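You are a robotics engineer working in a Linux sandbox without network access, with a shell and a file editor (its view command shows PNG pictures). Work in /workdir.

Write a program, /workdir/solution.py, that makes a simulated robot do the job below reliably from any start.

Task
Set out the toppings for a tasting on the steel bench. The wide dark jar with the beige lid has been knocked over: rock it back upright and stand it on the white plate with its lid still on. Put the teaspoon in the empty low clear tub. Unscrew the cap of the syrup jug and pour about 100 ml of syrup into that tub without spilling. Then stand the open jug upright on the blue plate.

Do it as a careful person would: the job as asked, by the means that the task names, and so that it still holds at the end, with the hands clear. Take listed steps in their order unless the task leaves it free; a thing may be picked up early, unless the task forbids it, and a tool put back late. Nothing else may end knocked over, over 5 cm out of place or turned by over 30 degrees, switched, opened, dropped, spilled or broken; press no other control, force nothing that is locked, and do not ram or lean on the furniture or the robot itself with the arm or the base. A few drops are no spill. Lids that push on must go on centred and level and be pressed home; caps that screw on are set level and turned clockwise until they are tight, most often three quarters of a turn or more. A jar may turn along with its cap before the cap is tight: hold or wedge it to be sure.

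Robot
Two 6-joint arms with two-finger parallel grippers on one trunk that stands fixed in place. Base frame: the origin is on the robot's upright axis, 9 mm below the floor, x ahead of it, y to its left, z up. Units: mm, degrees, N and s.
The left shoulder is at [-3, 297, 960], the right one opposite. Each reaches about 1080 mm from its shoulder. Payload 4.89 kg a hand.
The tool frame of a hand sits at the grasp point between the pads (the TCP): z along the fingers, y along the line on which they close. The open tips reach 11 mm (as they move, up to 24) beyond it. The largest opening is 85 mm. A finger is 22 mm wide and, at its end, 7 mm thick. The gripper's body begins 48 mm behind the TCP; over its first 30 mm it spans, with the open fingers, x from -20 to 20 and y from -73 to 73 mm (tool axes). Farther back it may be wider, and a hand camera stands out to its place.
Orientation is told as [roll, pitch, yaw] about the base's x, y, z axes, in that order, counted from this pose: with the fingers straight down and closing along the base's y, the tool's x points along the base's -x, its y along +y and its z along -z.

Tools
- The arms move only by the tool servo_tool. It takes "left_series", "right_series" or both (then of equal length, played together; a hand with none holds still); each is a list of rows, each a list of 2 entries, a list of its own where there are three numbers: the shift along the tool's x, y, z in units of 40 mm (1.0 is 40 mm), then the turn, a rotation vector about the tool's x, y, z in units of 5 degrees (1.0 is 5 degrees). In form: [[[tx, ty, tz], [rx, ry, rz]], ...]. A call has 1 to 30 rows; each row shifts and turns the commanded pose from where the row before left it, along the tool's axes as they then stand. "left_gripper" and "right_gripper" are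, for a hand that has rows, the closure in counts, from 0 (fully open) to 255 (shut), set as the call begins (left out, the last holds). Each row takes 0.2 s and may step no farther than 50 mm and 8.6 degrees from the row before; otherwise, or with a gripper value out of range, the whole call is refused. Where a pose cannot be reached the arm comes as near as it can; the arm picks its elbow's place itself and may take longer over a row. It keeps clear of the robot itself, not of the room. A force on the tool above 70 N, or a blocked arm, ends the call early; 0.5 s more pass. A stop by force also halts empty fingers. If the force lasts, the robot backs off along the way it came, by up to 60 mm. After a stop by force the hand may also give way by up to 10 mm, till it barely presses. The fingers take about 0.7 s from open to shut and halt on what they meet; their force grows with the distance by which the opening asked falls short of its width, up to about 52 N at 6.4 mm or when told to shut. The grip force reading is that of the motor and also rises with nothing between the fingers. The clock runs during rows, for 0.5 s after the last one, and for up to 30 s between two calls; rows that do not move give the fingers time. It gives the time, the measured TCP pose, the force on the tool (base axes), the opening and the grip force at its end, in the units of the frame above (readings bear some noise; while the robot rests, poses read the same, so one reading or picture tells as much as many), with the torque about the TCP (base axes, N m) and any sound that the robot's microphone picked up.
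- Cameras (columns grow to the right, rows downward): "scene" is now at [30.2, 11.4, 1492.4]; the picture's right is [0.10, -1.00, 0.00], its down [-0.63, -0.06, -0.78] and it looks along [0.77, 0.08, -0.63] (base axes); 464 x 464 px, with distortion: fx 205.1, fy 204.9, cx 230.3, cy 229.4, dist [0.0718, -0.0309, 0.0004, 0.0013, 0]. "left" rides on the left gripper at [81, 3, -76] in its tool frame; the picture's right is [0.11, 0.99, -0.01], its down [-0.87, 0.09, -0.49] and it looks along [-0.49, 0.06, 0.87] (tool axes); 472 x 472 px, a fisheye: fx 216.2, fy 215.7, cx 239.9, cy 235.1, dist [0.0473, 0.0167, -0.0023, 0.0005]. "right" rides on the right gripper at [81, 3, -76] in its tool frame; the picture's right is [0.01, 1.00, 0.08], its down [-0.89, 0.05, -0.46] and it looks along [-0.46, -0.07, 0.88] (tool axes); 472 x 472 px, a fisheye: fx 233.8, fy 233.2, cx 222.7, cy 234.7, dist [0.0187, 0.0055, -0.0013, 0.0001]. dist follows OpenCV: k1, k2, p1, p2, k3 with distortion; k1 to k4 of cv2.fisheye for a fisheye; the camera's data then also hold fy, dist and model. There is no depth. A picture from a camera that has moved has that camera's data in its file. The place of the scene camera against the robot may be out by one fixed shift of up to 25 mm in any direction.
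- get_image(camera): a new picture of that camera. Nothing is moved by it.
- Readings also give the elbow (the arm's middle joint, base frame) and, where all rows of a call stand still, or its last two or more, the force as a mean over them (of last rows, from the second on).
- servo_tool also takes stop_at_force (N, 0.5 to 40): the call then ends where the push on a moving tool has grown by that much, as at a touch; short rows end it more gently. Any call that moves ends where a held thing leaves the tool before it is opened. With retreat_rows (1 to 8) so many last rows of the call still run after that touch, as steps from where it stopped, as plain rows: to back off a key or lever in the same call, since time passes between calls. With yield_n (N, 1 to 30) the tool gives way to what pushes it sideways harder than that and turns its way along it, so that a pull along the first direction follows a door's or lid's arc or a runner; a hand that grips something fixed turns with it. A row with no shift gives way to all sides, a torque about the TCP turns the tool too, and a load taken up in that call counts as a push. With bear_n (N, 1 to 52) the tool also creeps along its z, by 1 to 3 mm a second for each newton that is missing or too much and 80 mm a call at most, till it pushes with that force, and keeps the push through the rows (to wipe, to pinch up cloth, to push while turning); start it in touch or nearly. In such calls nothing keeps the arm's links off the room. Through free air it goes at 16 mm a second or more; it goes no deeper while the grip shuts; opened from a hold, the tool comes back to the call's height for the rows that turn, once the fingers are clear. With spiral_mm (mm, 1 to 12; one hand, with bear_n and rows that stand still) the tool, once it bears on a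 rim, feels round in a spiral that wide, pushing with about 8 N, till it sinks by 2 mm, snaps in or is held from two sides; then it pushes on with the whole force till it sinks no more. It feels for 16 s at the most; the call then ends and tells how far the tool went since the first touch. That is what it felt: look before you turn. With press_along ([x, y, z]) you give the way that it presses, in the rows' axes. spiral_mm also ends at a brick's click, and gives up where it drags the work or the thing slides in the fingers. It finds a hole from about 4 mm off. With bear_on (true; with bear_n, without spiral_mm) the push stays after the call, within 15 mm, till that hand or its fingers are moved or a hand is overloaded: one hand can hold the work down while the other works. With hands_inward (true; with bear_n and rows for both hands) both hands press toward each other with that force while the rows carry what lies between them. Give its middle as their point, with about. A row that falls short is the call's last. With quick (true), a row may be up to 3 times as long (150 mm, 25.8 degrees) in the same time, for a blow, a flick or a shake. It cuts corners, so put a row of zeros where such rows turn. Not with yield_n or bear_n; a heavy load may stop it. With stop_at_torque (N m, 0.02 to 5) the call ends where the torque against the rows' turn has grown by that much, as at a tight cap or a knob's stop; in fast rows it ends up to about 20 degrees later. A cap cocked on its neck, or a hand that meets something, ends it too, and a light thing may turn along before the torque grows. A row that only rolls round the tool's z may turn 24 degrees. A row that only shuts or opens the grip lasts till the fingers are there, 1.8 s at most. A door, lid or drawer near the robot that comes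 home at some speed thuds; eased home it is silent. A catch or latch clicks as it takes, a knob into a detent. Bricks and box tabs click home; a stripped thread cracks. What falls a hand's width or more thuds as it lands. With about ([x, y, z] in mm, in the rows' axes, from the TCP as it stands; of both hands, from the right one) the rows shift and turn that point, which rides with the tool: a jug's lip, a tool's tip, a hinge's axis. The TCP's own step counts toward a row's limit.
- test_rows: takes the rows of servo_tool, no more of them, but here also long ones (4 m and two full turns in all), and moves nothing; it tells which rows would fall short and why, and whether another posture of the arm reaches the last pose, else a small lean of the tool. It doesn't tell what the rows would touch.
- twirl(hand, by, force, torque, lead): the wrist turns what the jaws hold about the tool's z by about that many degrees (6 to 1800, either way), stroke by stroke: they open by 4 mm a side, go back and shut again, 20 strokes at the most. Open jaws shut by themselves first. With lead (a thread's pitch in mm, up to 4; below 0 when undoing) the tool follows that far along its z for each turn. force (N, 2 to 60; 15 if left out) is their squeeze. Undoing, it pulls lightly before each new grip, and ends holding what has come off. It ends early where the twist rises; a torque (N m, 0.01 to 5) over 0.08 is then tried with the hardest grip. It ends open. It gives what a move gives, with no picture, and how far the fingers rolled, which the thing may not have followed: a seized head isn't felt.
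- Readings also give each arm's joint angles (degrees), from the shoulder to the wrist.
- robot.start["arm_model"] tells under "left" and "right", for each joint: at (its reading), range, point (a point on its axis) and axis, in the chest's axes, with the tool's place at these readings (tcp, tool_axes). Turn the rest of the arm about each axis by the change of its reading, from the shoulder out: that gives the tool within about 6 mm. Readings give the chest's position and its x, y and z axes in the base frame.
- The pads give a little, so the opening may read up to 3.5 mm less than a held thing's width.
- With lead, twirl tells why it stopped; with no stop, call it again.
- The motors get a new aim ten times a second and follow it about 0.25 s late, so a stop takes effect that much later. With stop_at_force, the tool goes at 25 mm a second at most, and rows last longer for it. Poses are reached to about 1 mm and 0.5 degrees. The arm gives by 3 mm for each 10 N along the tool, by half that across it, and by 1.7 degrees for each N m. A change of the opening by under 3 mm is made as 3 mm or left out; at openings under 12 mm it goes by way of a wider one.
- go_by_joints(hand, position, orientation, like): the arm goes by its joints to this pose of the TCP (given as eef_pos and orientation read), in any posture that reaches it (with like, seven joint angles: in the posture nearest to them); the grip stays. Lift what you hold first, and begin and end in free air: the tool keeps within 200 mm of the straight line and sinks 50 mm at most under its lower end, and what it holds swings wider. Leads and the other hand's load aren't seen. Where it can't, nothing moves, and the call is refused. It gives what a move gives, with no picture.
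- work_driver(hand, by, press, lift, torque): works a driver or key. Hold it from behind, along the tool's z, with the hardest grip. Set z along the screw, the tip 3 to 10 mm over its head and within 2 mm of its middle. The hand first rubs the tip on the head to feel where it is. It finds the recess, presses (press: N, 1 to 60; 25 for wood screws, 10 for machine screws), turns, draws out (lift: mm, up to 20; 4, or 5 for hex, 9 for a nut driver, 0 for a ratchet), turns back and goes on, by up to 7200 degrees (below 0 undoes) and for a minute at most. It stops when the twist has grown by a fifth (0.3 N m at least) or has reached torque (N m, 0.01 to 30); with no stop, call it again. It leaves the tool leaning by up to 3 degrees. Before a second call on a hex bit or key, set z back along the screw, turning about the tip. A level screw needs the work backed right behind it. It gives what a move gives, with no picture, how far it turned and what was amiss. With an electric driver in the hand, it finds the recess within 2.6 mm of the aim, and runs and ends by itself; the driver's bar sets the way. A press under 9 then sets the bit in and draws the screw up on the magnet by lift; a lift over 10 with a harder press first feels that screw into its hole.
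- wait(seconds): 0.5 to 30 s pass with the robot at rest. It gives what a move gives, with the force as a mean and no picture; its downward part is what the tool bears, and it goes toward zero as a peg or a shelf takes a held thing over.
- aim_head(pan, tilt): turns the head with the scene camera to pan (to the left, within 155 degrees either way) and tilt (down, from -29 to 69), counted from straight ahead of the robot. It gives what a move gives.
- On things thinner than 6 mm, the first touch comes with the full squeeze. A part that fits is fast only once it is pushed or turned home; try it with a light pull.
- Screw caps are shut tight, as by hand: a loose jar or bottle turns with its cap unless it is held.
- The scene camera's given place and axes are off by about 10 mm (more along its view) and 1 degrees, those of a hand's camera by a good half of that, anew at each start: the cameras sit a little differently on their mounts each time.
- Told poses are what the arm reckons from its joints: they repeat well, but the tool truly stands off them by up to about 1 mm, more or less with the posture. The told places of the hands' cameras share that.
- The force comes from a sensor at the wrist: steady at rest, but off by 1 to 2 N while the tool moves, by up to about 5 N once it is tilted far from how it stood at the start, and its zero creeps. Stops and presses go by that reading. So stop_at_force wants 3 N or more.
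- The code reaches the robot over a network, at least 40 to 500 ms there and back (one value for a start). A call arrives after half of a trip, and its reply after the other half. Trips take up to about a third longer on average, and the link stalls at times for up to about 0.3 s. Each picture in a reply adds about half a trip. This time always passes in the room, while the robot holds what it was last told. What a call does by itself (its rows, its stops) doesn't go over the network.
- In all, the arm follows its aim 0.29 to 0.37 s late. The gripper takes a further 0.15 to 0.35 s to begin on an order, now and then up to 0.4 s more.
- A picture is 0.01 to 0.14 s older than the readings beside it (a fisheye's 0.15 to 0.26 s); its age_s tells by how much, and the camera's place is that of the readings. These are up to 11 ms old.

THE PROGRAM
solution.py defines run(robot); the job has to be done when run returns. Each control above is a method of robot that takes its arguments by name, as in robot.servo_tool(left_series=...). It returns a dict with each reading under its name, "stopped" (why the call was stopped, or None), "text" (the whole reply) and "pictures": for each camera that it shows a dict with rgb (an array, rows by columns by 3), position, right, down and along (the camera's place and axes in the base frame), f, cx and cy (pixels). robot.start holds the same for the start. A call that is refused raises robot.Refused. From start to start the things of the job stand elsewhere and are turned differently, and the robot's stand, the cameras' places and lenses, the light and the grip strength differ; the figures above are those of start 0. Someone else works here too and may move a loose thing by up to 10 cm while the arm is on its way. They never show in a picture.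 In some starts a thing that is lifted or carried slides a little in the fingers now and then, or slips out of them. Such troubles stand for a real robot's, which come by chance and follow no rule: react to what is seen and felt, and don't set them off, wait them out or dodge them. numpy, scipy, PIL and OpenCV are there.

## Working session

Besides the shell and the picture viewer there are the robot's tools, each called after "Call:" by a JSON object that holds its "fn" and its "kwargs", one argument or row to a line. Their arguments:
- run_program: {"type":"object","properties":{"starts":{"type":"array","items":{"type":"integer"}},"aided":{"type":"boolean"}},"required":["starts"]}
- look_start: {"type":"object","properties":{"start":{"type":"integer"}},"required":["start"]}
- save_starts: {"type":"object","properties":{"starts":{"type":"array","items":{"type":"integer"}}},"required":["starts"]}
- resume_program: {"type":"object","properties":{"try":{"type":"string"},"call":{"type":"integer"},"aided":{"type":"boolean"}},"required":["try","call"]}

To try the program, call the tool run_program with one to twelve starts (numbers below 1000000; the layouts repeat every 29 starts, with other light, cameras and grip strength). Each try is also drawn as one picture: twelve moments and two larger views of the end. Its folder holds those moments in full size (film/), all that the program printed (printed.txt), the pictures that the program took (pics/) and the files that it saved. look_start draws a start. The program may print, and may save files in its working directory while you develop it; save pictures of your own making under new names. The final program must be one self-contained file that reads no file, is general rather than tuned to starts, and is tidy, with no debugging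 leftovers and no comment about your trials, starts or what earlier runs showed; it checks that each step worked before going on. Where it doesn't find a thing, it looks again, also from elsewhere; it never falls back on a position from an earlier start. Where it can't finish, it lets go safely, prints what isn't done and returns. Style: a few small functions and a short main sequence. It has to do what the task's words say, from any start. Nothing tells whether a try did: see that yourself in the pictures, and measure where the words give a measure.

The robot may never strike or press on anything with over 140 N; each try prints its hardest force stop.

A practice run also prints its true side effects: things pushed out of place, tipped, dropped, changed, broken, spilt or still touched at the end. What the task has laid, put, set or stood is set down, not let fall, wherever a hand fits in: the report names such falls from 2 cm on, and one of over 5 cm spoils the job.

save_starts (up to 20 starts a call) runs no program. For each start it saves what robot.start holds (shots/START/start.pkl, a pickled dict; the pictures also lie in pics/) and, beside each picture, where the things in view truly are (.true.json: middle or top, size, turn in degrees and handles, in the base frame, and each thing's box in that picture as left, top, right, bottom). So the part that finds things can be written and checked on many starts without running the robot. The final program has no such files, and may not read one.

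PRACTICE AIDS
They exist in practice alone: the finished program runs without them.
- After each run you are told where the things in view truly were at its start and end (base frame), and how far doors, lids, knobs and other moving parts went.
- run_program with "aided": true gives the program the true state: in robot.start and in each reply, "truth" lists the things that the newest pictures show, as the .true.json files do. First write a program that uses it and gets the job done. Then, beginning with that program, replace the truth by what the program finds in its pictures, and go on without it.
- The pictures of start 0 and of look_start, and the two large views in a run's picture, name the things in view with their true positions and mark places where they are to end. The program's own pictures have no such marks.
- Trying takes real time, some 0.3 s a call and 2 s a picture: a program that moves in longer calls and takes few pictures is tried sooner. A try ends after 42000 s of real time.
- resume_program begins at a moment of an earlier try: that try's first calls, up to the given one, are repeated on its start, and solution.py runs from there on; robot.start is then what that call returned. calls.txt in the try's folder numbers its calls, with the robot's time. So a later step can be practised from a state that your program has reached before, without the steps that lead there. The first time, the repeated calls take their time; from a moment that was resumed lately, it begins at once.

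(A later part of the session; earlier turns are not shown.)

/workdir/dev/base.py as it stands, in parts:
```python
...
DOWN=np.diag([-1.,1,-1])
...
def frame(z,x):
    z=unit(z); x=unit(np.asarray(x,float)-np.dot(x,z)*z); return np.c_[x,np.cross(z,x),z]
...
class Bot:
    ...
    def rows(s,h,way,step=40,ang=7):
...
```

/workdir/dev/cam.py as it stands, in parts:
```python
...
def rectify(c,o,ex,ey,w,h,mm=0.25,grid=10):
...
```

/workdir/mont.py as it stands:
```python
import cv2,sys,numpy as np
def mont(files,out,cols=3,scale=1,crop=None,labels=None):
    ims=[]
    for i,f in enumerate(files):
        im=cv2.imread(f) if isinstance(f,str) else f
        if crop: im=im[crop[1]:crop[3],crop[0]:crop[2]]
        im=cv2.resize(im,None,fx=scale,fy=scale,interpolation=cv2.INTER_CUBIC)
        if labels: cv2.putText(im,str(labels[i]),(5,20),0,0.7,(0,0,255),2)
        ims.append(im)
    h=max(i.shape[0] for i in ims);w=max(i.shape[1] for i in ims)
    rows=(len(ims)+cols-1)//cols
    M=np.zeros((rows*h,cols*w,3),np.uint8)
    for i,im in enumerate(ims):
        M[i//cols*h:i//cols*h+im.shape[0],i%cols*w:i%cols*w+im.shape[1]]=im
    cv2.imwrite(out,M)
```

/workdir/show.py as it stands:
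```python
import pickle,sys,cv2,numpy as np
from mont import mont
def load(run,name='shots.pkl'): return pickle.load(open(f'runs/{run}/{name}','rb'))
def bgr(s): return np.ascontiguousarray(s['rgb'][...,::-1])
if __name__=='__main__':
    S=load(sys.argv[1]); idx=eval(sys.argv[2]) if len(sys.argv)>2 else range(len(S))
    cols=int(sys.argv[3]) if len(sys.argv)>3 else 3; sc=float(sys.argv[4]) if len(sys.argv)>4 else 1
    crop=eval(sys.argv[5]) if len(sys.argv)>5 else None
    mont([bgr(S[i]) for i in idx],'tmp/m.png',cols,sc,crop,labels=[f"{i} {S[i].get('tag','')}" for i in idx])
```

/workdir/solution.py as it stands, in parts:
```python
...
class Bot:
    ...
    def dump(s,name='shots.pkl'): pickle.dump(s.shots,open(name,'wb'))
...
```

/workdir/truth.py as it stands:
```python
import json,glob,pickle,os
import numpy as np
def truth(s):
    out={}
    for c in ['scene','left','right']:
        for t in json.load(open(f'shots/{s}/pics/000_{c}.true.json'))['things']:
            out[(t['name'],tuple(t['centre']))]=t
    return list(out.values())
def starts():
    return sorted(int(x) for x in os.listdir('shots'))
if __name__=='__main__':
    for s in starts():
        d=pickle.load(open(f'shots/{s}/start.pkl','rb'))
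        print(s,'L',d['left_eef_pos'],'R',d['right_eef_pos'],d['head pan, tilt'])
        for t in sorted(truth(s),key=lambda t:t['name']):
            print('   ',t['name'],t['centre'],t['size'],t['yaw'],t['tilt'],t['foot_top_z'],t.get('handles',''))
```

```bash
cd /workdir && cat > tmp/t5.py <<'E'
import sys; sys.path.insert(0,'.')
exec(open('dev/base.py').read()); exec(open('dev/cam.py').read())
from show import *
from truth import *
ims=[];lab=[]
for s in starts():
    d=pickle.load(open(f'shots/{s}/start.pkl','rb'))
    T=[t['centre'] for t in truth(s) if any(n in t['name'] for n in('spread jar','plate','syrup jug','portion tub','teaspoon'))]
    a=[int(np.degrees(np.arctan2(p[1],p[0]))-d['head pan, tilt'][0]) for p in T];r=[int(np.hypot(*p[:2])) for p in T]
    print(s,d['head pan, tilt'],min(a),max(a),min(r),max(r),end=' | ')
    if s in(0,1,2,3,4,5):
      for h in('left','right'):
        c=d['pictures'][h];p=np.array(d[h+'_eef_pos']);R=Rot.from_euler('xyz',d[h+'_orientation'],degrees=True).as_matrix()@DOWN
        ims.append(rectify(c,p+11*R[:,0]-10*R[:,2],R[:,1],-R[:,2],80,40,mm=0.33));lab.append(f'{s}{h[0]}')
mont(ims,'tmp/m.png',3,labels=lab)
E
python3 tmp/t5.py
```

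```text
0 [5.6, 39.1] -27 17 760 1023 | 1 [1.4, 43.8] -31 27 833 1011 | 2 [-3.2, 40.1] -24 24 686 988 | 3 [0.1, 40.1] -38 33 682 991 | 4 [6.7, 36.9] -25 22 666 1008 | 5 [-6.9, 42.2] -28 18 806 992 | 6 [-2.2, 32.4] -31 22 764 1051 | 8 [-1.5, 42.3] -23 28 640 1038 | 9 [0.8, 35.5] -32 26 667 982 | 12 [-0.6, 33.8] -29 21 708 1033 | 13 [-17.8, 36.8] -26 24 689 1051 | 14 [6.2, 40.8] -30 25 786 1105 | 15 [4.2, 40.1] -25 19 741 1018 | 16 [-43.7, 34.7] -32 15 775 1062 | 17 [5.4, 29.8] -38 30 722 1061 | 18 [-0.7, 42.8] -35 31 744 1027 | 19 [-35.9, 27.4] -36 25 741 1054 | 20 [-0.9, 33.8] -31 25 759 1017 | 21 [-0.3, 46.3] -26 24 756 1072 | 22 [3.9, 34.5] -29 27 824 989 | 23 [4.9, 35.3] -35 28 730 1062 | 24 [-45.9, 26.2] -32 17 765 997 | 25 [3.4, 28.4] -28 20 759 976 | 29 [4.6, 36.1] -26 18 760 1023 | 31 [-1.9, 38.7] -26 22 686 988 | 32 [0.5, 31.0] -39 32 682 991 | 33 [6.9, 31.0] -25 22 666 1008 | 34 [-9.8, 27.0] -25 22 827 992 | 35 [-0.6, 28.9] -32 20 777 1051 | 37 [-0.3, 29.6] -24 27 636 1037 | 39 [12.3, 35.9] -30 33 668 984 | 40 [3.5, 36.7] -30 24 761 1063 | 
```

View /workdir/tmp/m.png

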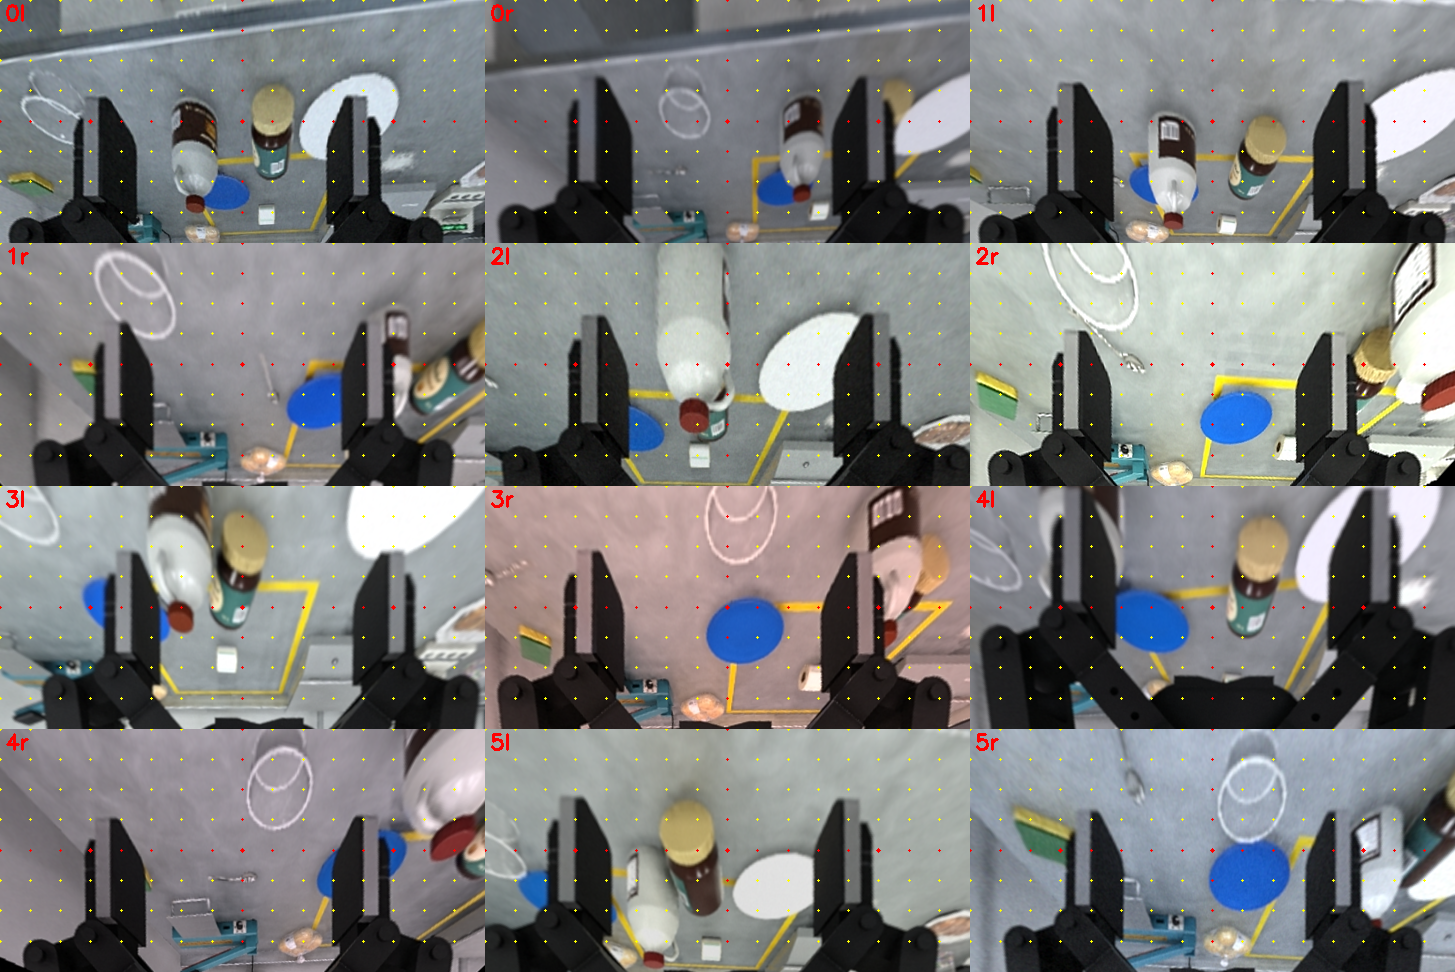

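```bash
cd /workdir && df -h . | tail -1 && mkdir -p src && cat > src/a_core.py <<'E'
"""Set out the tasting: jar onto the white plate, spoon into the tub, 100 ml of syrup, jug onto the blue plate.

Lengths are mm, angles degrees, places in the base frame. A pose is a pair (TCP, 3x3 tool axes).
"""
import itertools
from dataclasses import dataclass

import cv2
import numpy as np
from scipy import ndimage
from scipy.spatial.transform import Rotation

X, Y, UP = np.eye(3)
DOWN = np.diag([-1.0, 1.0, -1.0])
STILL = [[0, 0, 0], [0, 0, 0]]
JOINT_RANGE = np.array([[-120, 120], [-60, 100], [7, 158], [-60, 265], [15, 145], [-172, 172]])
WRIST_AT_ZERO = np.array([[-1.0, 0, 0], [0, 0, -1], [0, -1, 0]])


class Trouble(Exception):
    """A step did not work out."""


# ---------------------------------------------------------------- geometry

def turn(axis, angle):
    return cv2.Rodrigues(np.asarray(axis, float) * np.radians(angle))[0]


def heading(angle):
    a = np.radians(angle)
    return np.stack([np.cos(a), np.sin(a), 0 * a], -1)


def bearing(vector):
    return np.degrees(np.arctan2(vector[1], vector[0]))


def wrap(angle):
    return (angle + 180) % 360 - 180


def apart(a, b):
    """Distance in plan view."""
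    return np.linalg.norm(np.asarray(a)[..., :2] - np.asarray(b)[..., :2], axis=-1)


def pitched(azimuth, pitch, roll=0):
    """Tool axes with the fingers `pitch` below level. Unrolled, they close level and the camera trails."""
    return turn(UP, azimuth) @ turn(Y, pitch - 90) @ DOWN @ turn(UP, roll)


def holding(point, axes, ahead):
    """The pose that has `point` so far ahead of the TCP."""
    return point - ahead * axes[:, 2], axes


def raised(pose, height):
    return pose[0] + height * UP, pose[1]


# ---------------------------------------------------------------- arms

class Arm:
    def __init__(self, robot, name):
        self.robot, self.name, self.reply = robot, name, robot.start
        self.mirror = np.diag([1.0, 1 if name == "left" else -1, 1])
        self.base = self.mirror @ [60, 420, 960]
        self.aim = self.pose()
        self.lens = self.aim[1].T @ (robot.start["pictures"][name]["position"] - self.aim[0])
        self.lens_error = np.zeros(3)

    def read(self, what):
        return np.array(self.reply[f"{self.name}_{what}"])

    def pose(self):
        return self.read("eef_pos"), Rotation.from_euler("xyz", self.read("orientation"), True).as_matrix() @ DOWN

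    def forward(self, q):
        swing, hand = turn(UP, -q[0]), turn(Y, q[1] + q[2] - q[3])
        wrist = 425 * turn(Y, q[1]) @ UP + 392 * turn(Y, q[1] + q[2]) @ UP + 100 * hand @ X - 134 * Y
        axes = swing @ hand @ turn(X, q[4]) @ turn(Y, q[5]) @ WRIST_AT_ZERO
        return self.base + self.mirror @ (swing @ wrist + 242 * axes[:, 2]), self.mirror @ axes @ self.mirror

    def joints(self, pose, slack=0):
        """Joint angles for a pose, elbow up and wrist unflipped, or None if it is out of reach."""
        axes = self.mirror @ pose[1] @ self.mirror
        wrist = self.mirror @ (pose[0] - self.base) - 242 * axes[:, 2]
        out = np.sqrt(max(wrist[:2] @ wrist[:2] - 134 ** 2, 0))
        swing = bearing(wrist) + bearing([out, 134])
        m = turn(UP, -swing) @ axes @ WRIST_AT_ZERO.T
        hand = bearing([m[2, 1], m[0, 1]])
        out, up = np.array([out, wrist[2]]) - 100 * heading(-hand)[:2]
        elbow = np.degrees(np.arccos(np.clip((out ** 2 + up ** 2 - 425 ** 2 - 392 ** 2) / (2 * 425 * 392), -1, 1)))
        shoulder = bearing([up, out]) - bearing(425 * X + 392 * heading(elbow))
        q = np.array([-swing, shoulder, elbow, wrap(shoulder + elbow - hand - 104) + 104,
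                      np.degrees(np.arccos(np.clip(m[1, 1], -1, 1))), bearing([-m[1, 2], m[1, 0]])])
        return q if np.all((q >= JOINT_RANGE[:, 0] - slack) & (q <= JOINT_RANGE[:, 1] + slack)) else None

    def reaches(self, poses):
        """Whether the arm can pass through all the poses without unwinding its wrist."""
        last = None
        for pose in poses:
            q = self.joints(pose)
            if q is None or (last is not None and abs(q[5] - last[5]) > 170):
                return False
            last = q
        return True

    def send(self, rows, **options):
        self.reply = self.robot.servo_tool(**{f"{self.name}_series": rows}, **options)

    def follow(self, poses, step=40, swing=7, **options):
        """Go straight from pose to pose. Returns why the robot stopped early, or None."""
        rows, (place, axes) = [], self.aim
        for goal, goal_axes in poses:
            spin = Rotation.from_matrix(axes.T @ goal_axes).as_rotvec(degrees=True)
            count = int(max(np.linalg.norm(goal - place) / step, np.linalg.norm(spin) / swing)) + 1
            for _ in range(count):
                rows.append([(axes.T @ (goal - place) / count / 40).tolist(), (spin / count / 5).tolist()])
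                axes = axes @ turn(spin, 1 / count)
            place = goal
        self.aim = poses[-1]
        for first in range(0, len(rows), 30):
            self.send(rows[first:first + 30], **options)
            why = self.reply["stopped"] or next((key for key in self.reply if "out of reach" in key), None)
            if why:
                self.aim = self.pose()
                return why
        return None

    def move(self, *poses, **options):
        why = self.follow(poses, **options)
        if why:
            raise Trouble(f"the {self.name} arm {why}")

    def lifted(self, q, height):
        """The joint angles with the shoulder raised till the tool is that high."""
        while self.forward(q)[0][2] < height and q[1] > JOINT_RANGE[1, 0]:
            q = q - [0, 1, 0, 1, 0, 0]
        return q

    def travel(self, pose, height):
        """Swing the arm to a pose by its joints, passing at that height at least."""
        start, end = self.joints(self.aim, slack=90), self.joints(pose)
        if end is None:
            raise Trouble(f"a place is out of the {self.name} arm's reach")
        stops = [start, self.lifted(start, height), self.lifted(end, height), end]
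        self.move(*[self.forward(q) for a, b in zip(stops, stops[1:])
                    for q in np.linspace(a, b, int(np.ceil(abs(b - a).max() / 12)) + 1)[1:]], pose, step=48, swing=8)

    def grip(self, opening):
        """Drive the fingers toward an opening and return the one they reach."""
        self.send([STILL], **{f"{self.name}_gripper": int(round(255 - 3 * opening))})
        return float(self.read("opening"))

    def push(self):
        """The upward force on the tool at rest."""
        self.send([STILL] * 2)
        self.reply = self.robot.wait(seconds=1)
        return self.read("mean force")[2]
E
cat > src/b_view.py <<'E'


# ---------------------------------------------------------------- pictures

def grid(*axes):
    return np.array(list(itertools.product(*axes)), float)


def climb(score, start, steps, halvings=3):
    """Pattern search for the maximum of a score that takes many candidates at once."""
    best, steps = np.array(start, float), np.array(steps, float)
    pattern = grid(*[(0, -1, 1)] * len(best))
    for _ in range(40):
        values = score(best + pattern * steps)
        best += pattern[values.argmax()] * steps
        if values.argmax() == 0:
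            if halvings == 0:
                break
            steps, halvings = steps / 2, halvings - 1
    return best, values.max()


class View:
    """A picture of a hand camera that can be read at points in space."""

    def __init__(self, picture, pose, lens_error):
        self.picture, self.pose = picture, pose
        self.eye = picture["position"] + pose[1] @ lens_error
        self.axes = np.array([picture["right"], picture["down"], picture["along"]])
        self.colour = np.log(cv2.GaussianBlur(picture["rgb"].astype(np.float32), (0, 0), 0.7) + 8)

    def pixels(self, points):
        c = self.picture
        x, y, z = np.moveaxis((points - self.eye) @ self.axes.T, -1, 0)
        off_axis = np.hypot(x, y) + 1e-9
        angle = np.arctan2(off_axis, z)
        scale = angle * np.polyval([*c["dist"][::-1], 1], np.minimum(angle, 1.5) ** 2) / off_axis
        return np.stack([y * scale * c["fy"] + c["cy"], x * scale * c["f"] + c["cx"]])

    def read(self, layer, points):
        return ndimage.map_coordinates(layer, self.pixels(points), order=1, cval=np.nan)


def pad_edges():
    """Pairs of points, light side and dark side, along the edges of the open finger pads in the tool frame."""
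    edges = [((11, 43.7, -24), (11, 43.7, 9), Y), ((11, 49, -24), (11, 49, 2), -Y),
             ((11, 45, -26.5), (11, 48, -26.5), UP), ((-9, 42.5, 11), (9, 42.5, 11), UP),
             ((-11, 42.5, -22), (-11, 42.5, 8), -Y)]
    pairs = np.concatenate([[np.linspace(a, b, 8) + side * light for side in (1, -1)] for a, b, light in edges], 1)
    return np.concatenate([pairs, pairs * [1, -1, 1]], 1)


def lens_error(view):
    """How far the camera sits from its given place, in tool axes, found from where it sees the open fingers."""
    place, axes = view.pose
    points, grey = pad_edges(), view.colour.mean(-1)

    def score(shifts):
        light, dark = view.read(grey, place + (points[:, None] - shifts[:, None]) @ axes.T)
        return np.nan_to_num(np.tanh(light - dark)).mean(-1)

    shifts = grid(*[np.arange(-15, 16, 1.25)] * 3)
    return climb(score, shifts[score(shifts).argmax()], [1, 1, 1])
E
cat > tmp/t6.py <<'E'
import sys; sys.path.insert(0,'.')
exec(open('src/a_core.py').read()+open('src/b_view.py').read());unit=None;exec(open('dev/cam.py').read())
from show import *
from truth import *
import time
E=[];ims=[]
class Rb: pass
for s in starts():
    r=Rb();r.start=d=pickle.load(open(f'shots/{s}/start.pkl','rb'))
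    for h in('left','right'):
        a=Arm(r,h);q=a.joints(a.aim);assert np.abs(q-np.delete(d[h+'_joint angles'],2)).max()<1.5,(q,d[h+'_joint angles']);assert np.abs(a.forward(q)[0]-a.aim[0]).max()<.01
        v=View(d['pictures'][h],a.aim,np.zeros(3));e,sc=lens_error(v);E.append([*e,sc])
        c=dict(d['pictures'][h]);p,R=a.aim;c['position']=c['position']+R@e
        ims.append(rectify(c,p+11*R[:,0]-10*R[:,2],R[:,1],-R[:,2],70,35,mm=0.1,grid=0).astype(np.float32))
E=np.array(E);print(E.mean(0),E.std(0),E.min(0),E.max(0))
m=np.clip(np.mean(ims,0)*1.5,0,255).astype(np.uint8)
for x in range(0,1400,50):
  for y in range(0,700,50): cv2.circle(m,(x,y),1,(0,0,255) if x==700 or y==350 else (0,255,255),-1)
cv2.imwrite('tmp/m.png',m)
E
time python3 tmp/t6.py
```

```text
/dev/vda        252G  1.7G   80G   2% /
[0.16210938 0.81835938 0.69921875 0.73581884] [3.91440896 3.26303947 6.65781667 0.03610429] [-10.875       -6.25       -14.625        0.65013349] [ 7.25        7.75       13.75        0.79281723]
real	0m20.200s
user	0m17.359s
sys	0m3.487s
```

View /workdir/tmp/m.png

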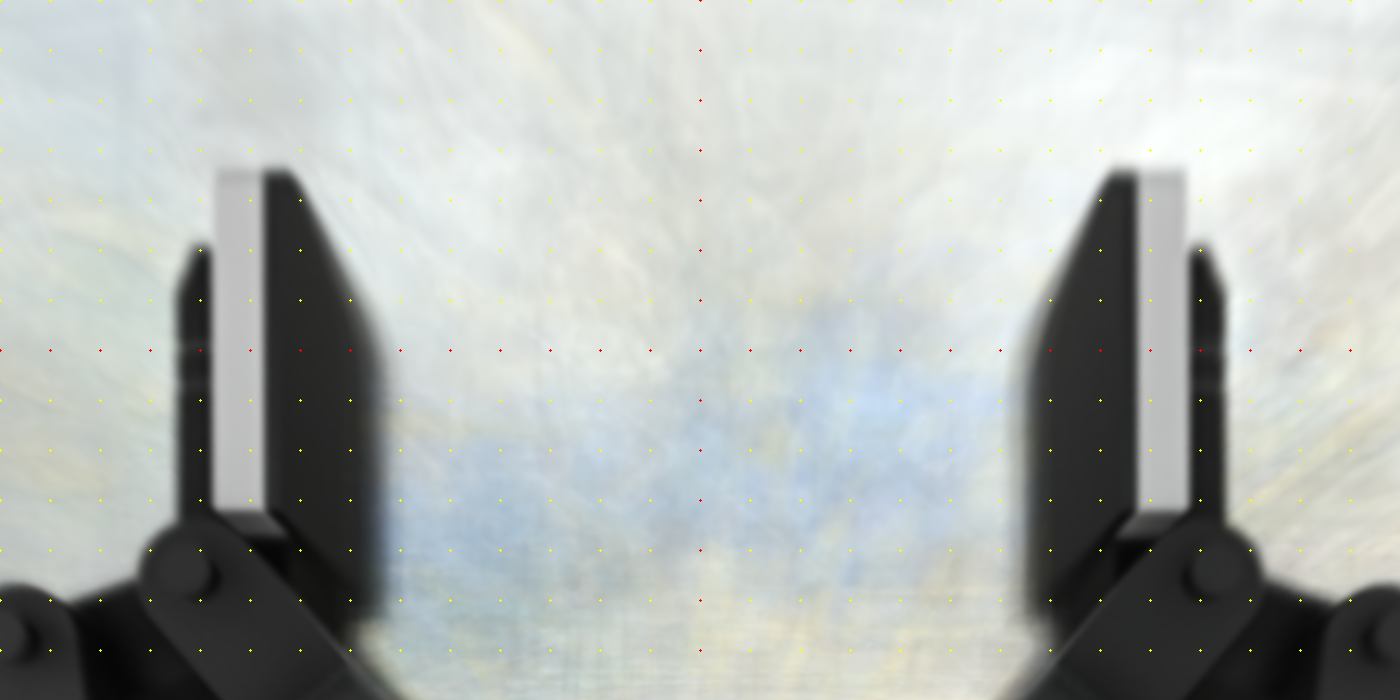

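```bash
cd /workdir && python3 - <<'E'
s=open('src/b_view.py').read()
s=s.replace("((11, 43.7, -24), (11, 43.7, 9), Y), ((11, 49, -24), (11, 49, 2), -Y)","((11, 43.7, -24), (11, 43.7, 6), Y), ((11, 48.8, -24), (11, 48.8, -1), -Y)").replace("-26.5","-26.3").replace("(-9, 42.5, 11), (9, 42.5, 11)","(-7, 42.5, 11), (7, 42.5, 11)")
s=s.replace("shifts = grid(*[np.arange(-15, 16, 1.25)] * 3)","shifts = grid(np.arange(-15, 16, 1.5), np.arange(-15, 16, 1), np.arange(-27, 28, 1.5))")
open('src/b_view.py','w').write(s)
E
cat > dev/rec.py <<'E'


# ---- development only: record every picture with the truth
import pickle as _pickle, traceback as _tb
_run = run
class _Rec:
    def __init__(s, robot):
        s.__dict__.update(_r=robot, log=[], last=robot.start, tag='', n=0)
    def __getattr__(s, name):
        f = getattr(s._r, name)
        if name in ('start', 'Refused'): return f
        def g(**k):
            r = f(**k); s.n += 1
            if name == 'get_image':
                c = dict(r['pictures'][k['camera']]); c['png'] = cv2.imencode('.png', c.pop('rgb'))[1]
                s.log.append(dict(pic=c, cam=k['camera'], truth=r.get('truth'), tag=s.tag, call=s.n,
                                  reply={a: b for a, b in s.last.items() if a not in ('pictures', 'text', 'truth', 'arm_model')}))
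            else: s.last = r
            return r
        return g
def run(robot):
    global REC
    REC = _Rec(robot)
    try: _run(REC)
    finally:
        _pickle.dump(dict(start=robot.start, log=REC.log), open('rec.pkl', 'wb'))
E
cat > dev/collect.py <<'E'

def viewpoint(arm,point,distance):
    az=bearing(point-arm.base);now=arm.joints(arm.aim,slack=90)
    for pitch in range(90,30,-5):
        opts=[]
        for roll in range(-180,180,30):
            R=pitched(az,pitch,roll);pose=(point-distance*R[:,2]-R@arm.lens,R);q=arm.joints(pose)
            if q is not None and pose[0][2]>850+250: opts.append((abs(q-now).max(),roll,pose))
        if opts: return min(opts)[2]
    return viewpoint(arm,point,distance+30)
def look(arm,point,distance,tag):
    arm.travel(viewpoint(arm,np.array(point,float),distance),1130);arm.send([STILL]);arm.robot.tag=tag
    return arm.robot.get_image(camera=arm.name)
def run(robot):
    L,R=Arm(robot,'left'),Arm(robot,'right');rng=np.random.default_rng(int(robot.start['left_eef_pos'][0]*10))
    L.travel((np.array([400,450,1250.]),DOWN),1130)
    pan=robot.start['head pan, tilt'][0];T={}
    for a,r in((20,900),(-3,830),(-26,900)):
        for t in look(R,heading(pan+a)*r+850*UP,480,'survey')['truth']:T[t['name'],t['centre'][1]//30]=t
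    def get(n,k=0): return np.r_[sorted([t['centre'] for t in T.values() if n in t['name']],key=lambda c:-c[1])[k][:2]+rng.normal(0,8,2),850]
    look(R,get('teaspoon'),340,'spoon');look(R,get('portion tub'),340,'tub');look(R,get('syrup jug')+200*UP,180,'jug')
    R.travel((np.array([400,-450,1250.]),DOWN),1130)
    A=L if apart(get('spread jar'),L.base)<1000 else R
    look(A,get('spread jar')+46*UP,300,'jar');look(A,get('side plate'),340,'white')
E
cat src/a_core.py src/b_view.py dev/collect.py dev/rec.py > solution.py
```

```text
(no output)
```

Call:
{"fn": "run_program", "kwargs": {
  "starts": [0,16],
  "aided": true
}}

```text
start 0: the program ran to its end; ended at 43 s after 27 calls; force stops 0; side effects: none; picture: runs/030_start0/film.png
truly, at the start (base frame, mm): hazelnut spread jar middle [774.0, 168.0, 904.0], turned 95.0 degrees; side plate middle [765.0, 332.0, 869.0], turned -107.0 degrees; maple syrup jug middle [760.0, -9.0, 961.0], turned -146.0 degrees; portion tub middle [716.0, -272.0, 889.0], turned 53.0 degrees; side plate middle [1022.0, 15.0, 869.0], turned -164.0 degrees; teaspoon middle [948.0, -385.0, 866.0], turned 100.0 degrees
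truly, at the end (base frame, mm): hazelnut spread jar middle [774.0, 168.0, 904.0], turned 95.0 degrees; side plate middle [765.0, 332.0, 869.0], turned -107.0 degrees; maple syrup jug middle [760.0, -9.0, 961.0], turned -146.0 degrees; portion tub middle [716.0, -272.0, 889.0], turned 53.0 degrees; side plate middle [1022.0, 15.0, 869.0], turned -164.0 degrees; teaspoon middle [948.0, -385.0, 866.0], turned 100.0 degrees; jar lid middle [704.0, 162.0, 904.0], turned 95.0 degrees; jug cap middle [763.0, -7.0, 1057.0], turned -96.0 degrees; shop scale tare button middle [1025.0, 514.0, 923.0], slid to -0.0 (shut 0.0, open 2.0); sample drawer middle [806.0, 46.0, 735.0], slid to 0.0 (shut 0.0, open 360.0); label roll middle [1125.0, 181.0, 895.0], turned 95.0 degrees
truly, parts that move: sealer time dial turns from 0 (shut) to 180 (open) degrees: 0 at the start, 0 to 0 on the way, 0 at the end; sealer arm turns from 0 (shut) to 20 (open) degrees: -0 at the start, -0 to -0 on the way, -0 at the end; sample drawer slides from 0 (shut) to 360 (open) mm: 0 at the start, 0 to 0 on the way, 0 at the end; shop scale tare button slides from 0 (shut) to 2 (open) mm: -0 at the start, -0 to -0 on the way, -0 at the end

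start 16: the program ran to its end; ended at 39 s after 26 calls; force stops 0; side effects: none; picture: runs/030_start16/film.png
truly, at the start (base frame, mm): hazelnut spread jar middle [702.0, -560.0, 901.0], turned 58.0 degrees; side plate middle [794.0, -422.0, 865.0], turned -156.0 degrees; maple syrup jug middle [406.0, -661.0, 958.0], turned -102.0 degrees; portion tub middle [253.0, -738.0, 885.0], turned 65.0 degrees; side plate middle [593.0, -877.0, 865.0], turned 144.0 degrees; teaspoon middle [246.0, -1034.0, 862.0], turned -83.0 degrees; jug cap middle [406.0, -657.0, 1053.0], turned -102.0 degrees
truly, at the end (base frame, mm): hazelnut spread jar middle [702.0, -560.0, 901.0], turned 58.0 degrees; side plate middle [794.0, -422.0, 865.0], turned -156.0 degrees; maple syrup jug middle [406.0, -661.0, 958.0], turned -102.0 degrees; portion tub middle [253.0, -738.0, 885.0], turned 65.0 degrees; side plate middle [593.0, -877.0, 865.0], turned 144.0 degrees; teaspoon middle [246.0, -1034.0, 862.0], turned -83.0 degrees; shop scale tare button middle [1080.0, -501.0, 919.0], slid to -0.0 (shut 0.0, open 2.0); jar lid middle [642.0, -523.0, 901.0], turned 58.0 degrees; ticket drawer middle [994.0, -230.0, 731.0], slid to 0.0 (shut 0.0, open 360.0)
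truly, parts that move: sealer arm turns from 0 (shut) to 20 (open) degrees: -0 at the start, -0 to -0 on the way, -0 at the end; sealer time dial turns from 0 (shut) to 180 (open) degrees: 0 at the start, 0 to 0 on the way, 0 at the end; sample drawer slides from 0 (shut) to 360 (open) mm: 0 at the start, 0 to 0 on the way, 0 at the end; shop scale tare button slides from 0 (shut) to 2 (open) mm: -0 at the start, -0 to -0 on the way, -0 at the end; ticket drawer slides from 0 (shut) to 360 (open) mm: 0 at the start, 0 to 0 on the way, 0 at the end
```

```bash
cd /workdir && cat > ds.py <<'E'
import pickle,glob,cv2,numpy as np,sys,time
from mont import mont
np.set_printoptions(precision=2,suppress=True,linewidth=170)
def rec(run):
    d=pickle.load(open(f'runs/{run}/rec.pkl','rb'))
    for e in d['log']: e['pic']['rgb']=cv2.imdecode(e['pic'].pop('png'),1)
    return d
def runs(*pats): return [p.split('/')[1] for pat in pats for p in sorted(glob.glob(f'runs/{pat}/rec.pkl'))]
def bgr(e): return np.ascontiguousarray(e['pic']['rgb'][...,::-1])
if __name__=='__main__':
    ims=[];lab=[]
    for r in runs(sys.argv[1]):
        L=rec(r)['log']
        sel=sys.argv[2]
        idx=[i for i,e in enumerate(L) if e['tag']==sel] if sel.isalpha() else eval(sel)
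        for i in idx: ims.append(bgr(L[i]));lab.append(f"{r[9:]}:{i} {L[i]['tag']}")
    mont(ims,'tmp/m.png',int(sys.argv[3]),float(sys.argv[4]),eval(sys.argv[5]) if len(sys.argv)>5 else None,lab)
E
python3 ds.py "030_start16" "range(8)" 4 0.85
```

```text
(no output)
```

View /workdir/tmp/m.png

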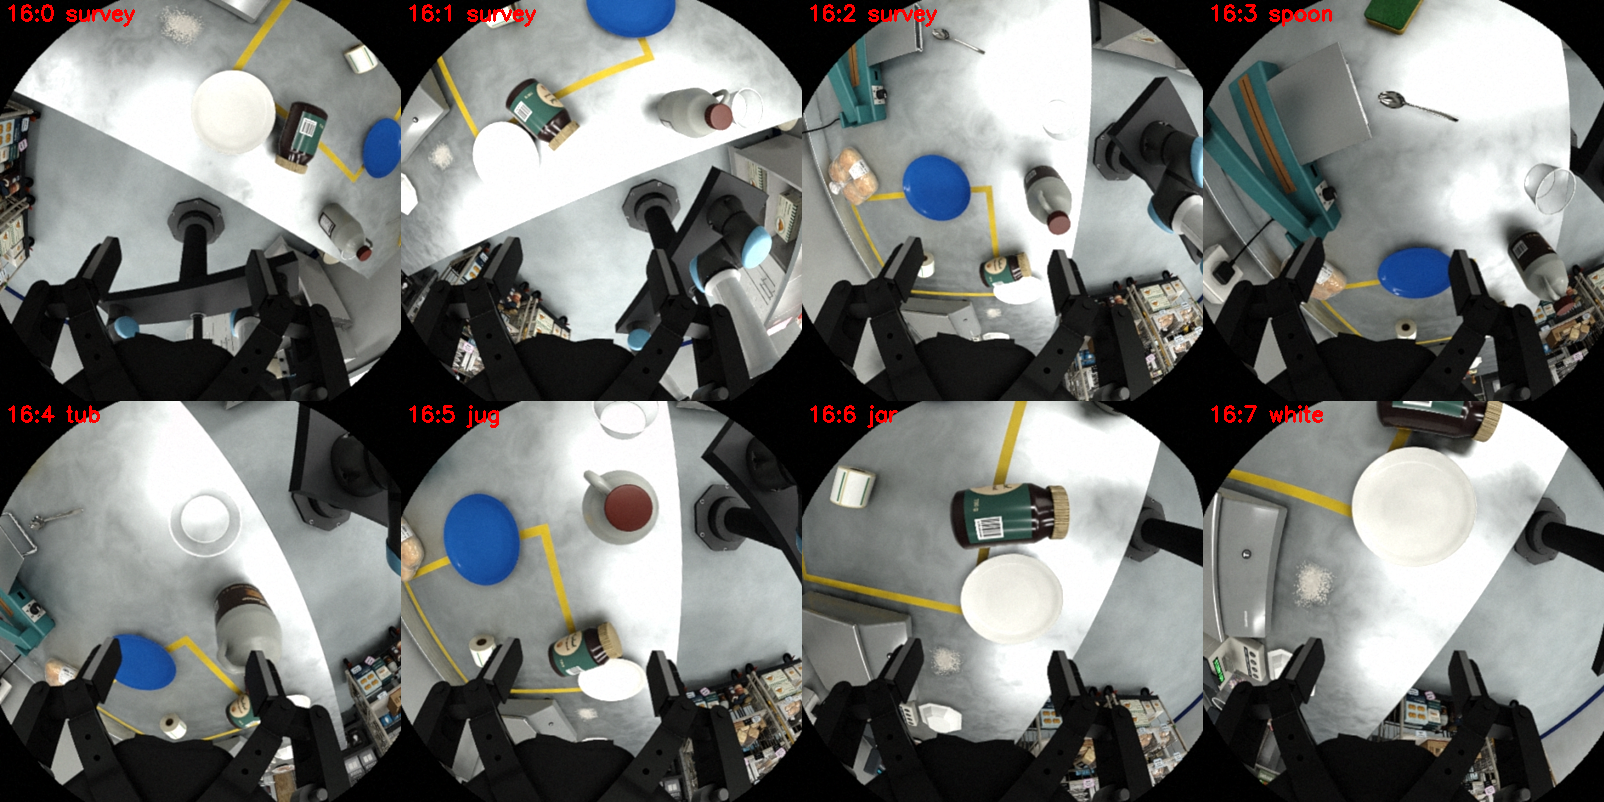

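```bash
cd /workdir && cat > dev/collect.py <<'E'

def viewpoint(arm,point,distance,az,top):
    now=arm.joints(arm.aim,slack=90)
    for pitch in range(top,30,-5):
        opts=[]
        for roll in range(-180,180,30):
            R=pitched(az,pitch,roll);pose=(point-distance*R[:,2]-R@arm.lens,R);q=arm.joints(pose)
            if q is not None and pose[0][2]>850+245: opts.append((abs(q-now).max()+abs(roll),roll,pose))
        if opts: return min(opts)[2]
    assert distance<900
    return viewpoint(arm,point,distance+20,az+np.sign(wrap(bearing(point-arm.base)-az))*5,min(90,top+3))
def look(arm,point,distance,tag,top=58):
    pan=arm.robot.start['head pan, tilt'][0]
    arm.travel(viewpoint(arm,np.array(point,float),distance,pan,top),1130);arm.send([STILL]);arm.robot.tag=tag
    return arm.robot.get_image(camera=arm.name)
def run(robot):
    L,R=Arm(robot,'left'),Arm(robot,'right');rng=np.random.default_rng(int(robot.start['left_eef_pos'][0]*10))
    L.travel((np.array([350,550,1250.]),DOWN),1130)
    pan=robot.start['head pan, tilt'][0];T={}
    for side in(250,-100,-450):
        for t in look(R,heading(pan)*830+heading(pan+90)*side+850*UP,520,'survey')['truth']:T[t['name'],t['centre'][1]//30]=t
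    def get(n,k=0): return np.r_[sorted([t['centre'] for t in T.values() if n in t['name']],key=lambda c:-c[1])[k][:2]+rng.normal(0,8,2),850]
    look(R,get('teaspoon'),340,'spoon');look(R,get('teaspoon'),330,'spoonb',75);look(R,get('portion tub'),340,'tub');look(R,get('syrup jug')+200*UP,150,'jug',90)
    R.travel((np.array([350,-550,1250.]),DOWN),1130)
    A=L if apart(get('spread jar'),L.base)<1000 else R
    look(A,get('spread jar')+46*UP,280,'jar',70);look(A,get('side plate'),340,'white')
E
cat src/a_core.py src/b_view.py dev/collect.py dev/rec.py > solution.py
```

```text
(no output)
```

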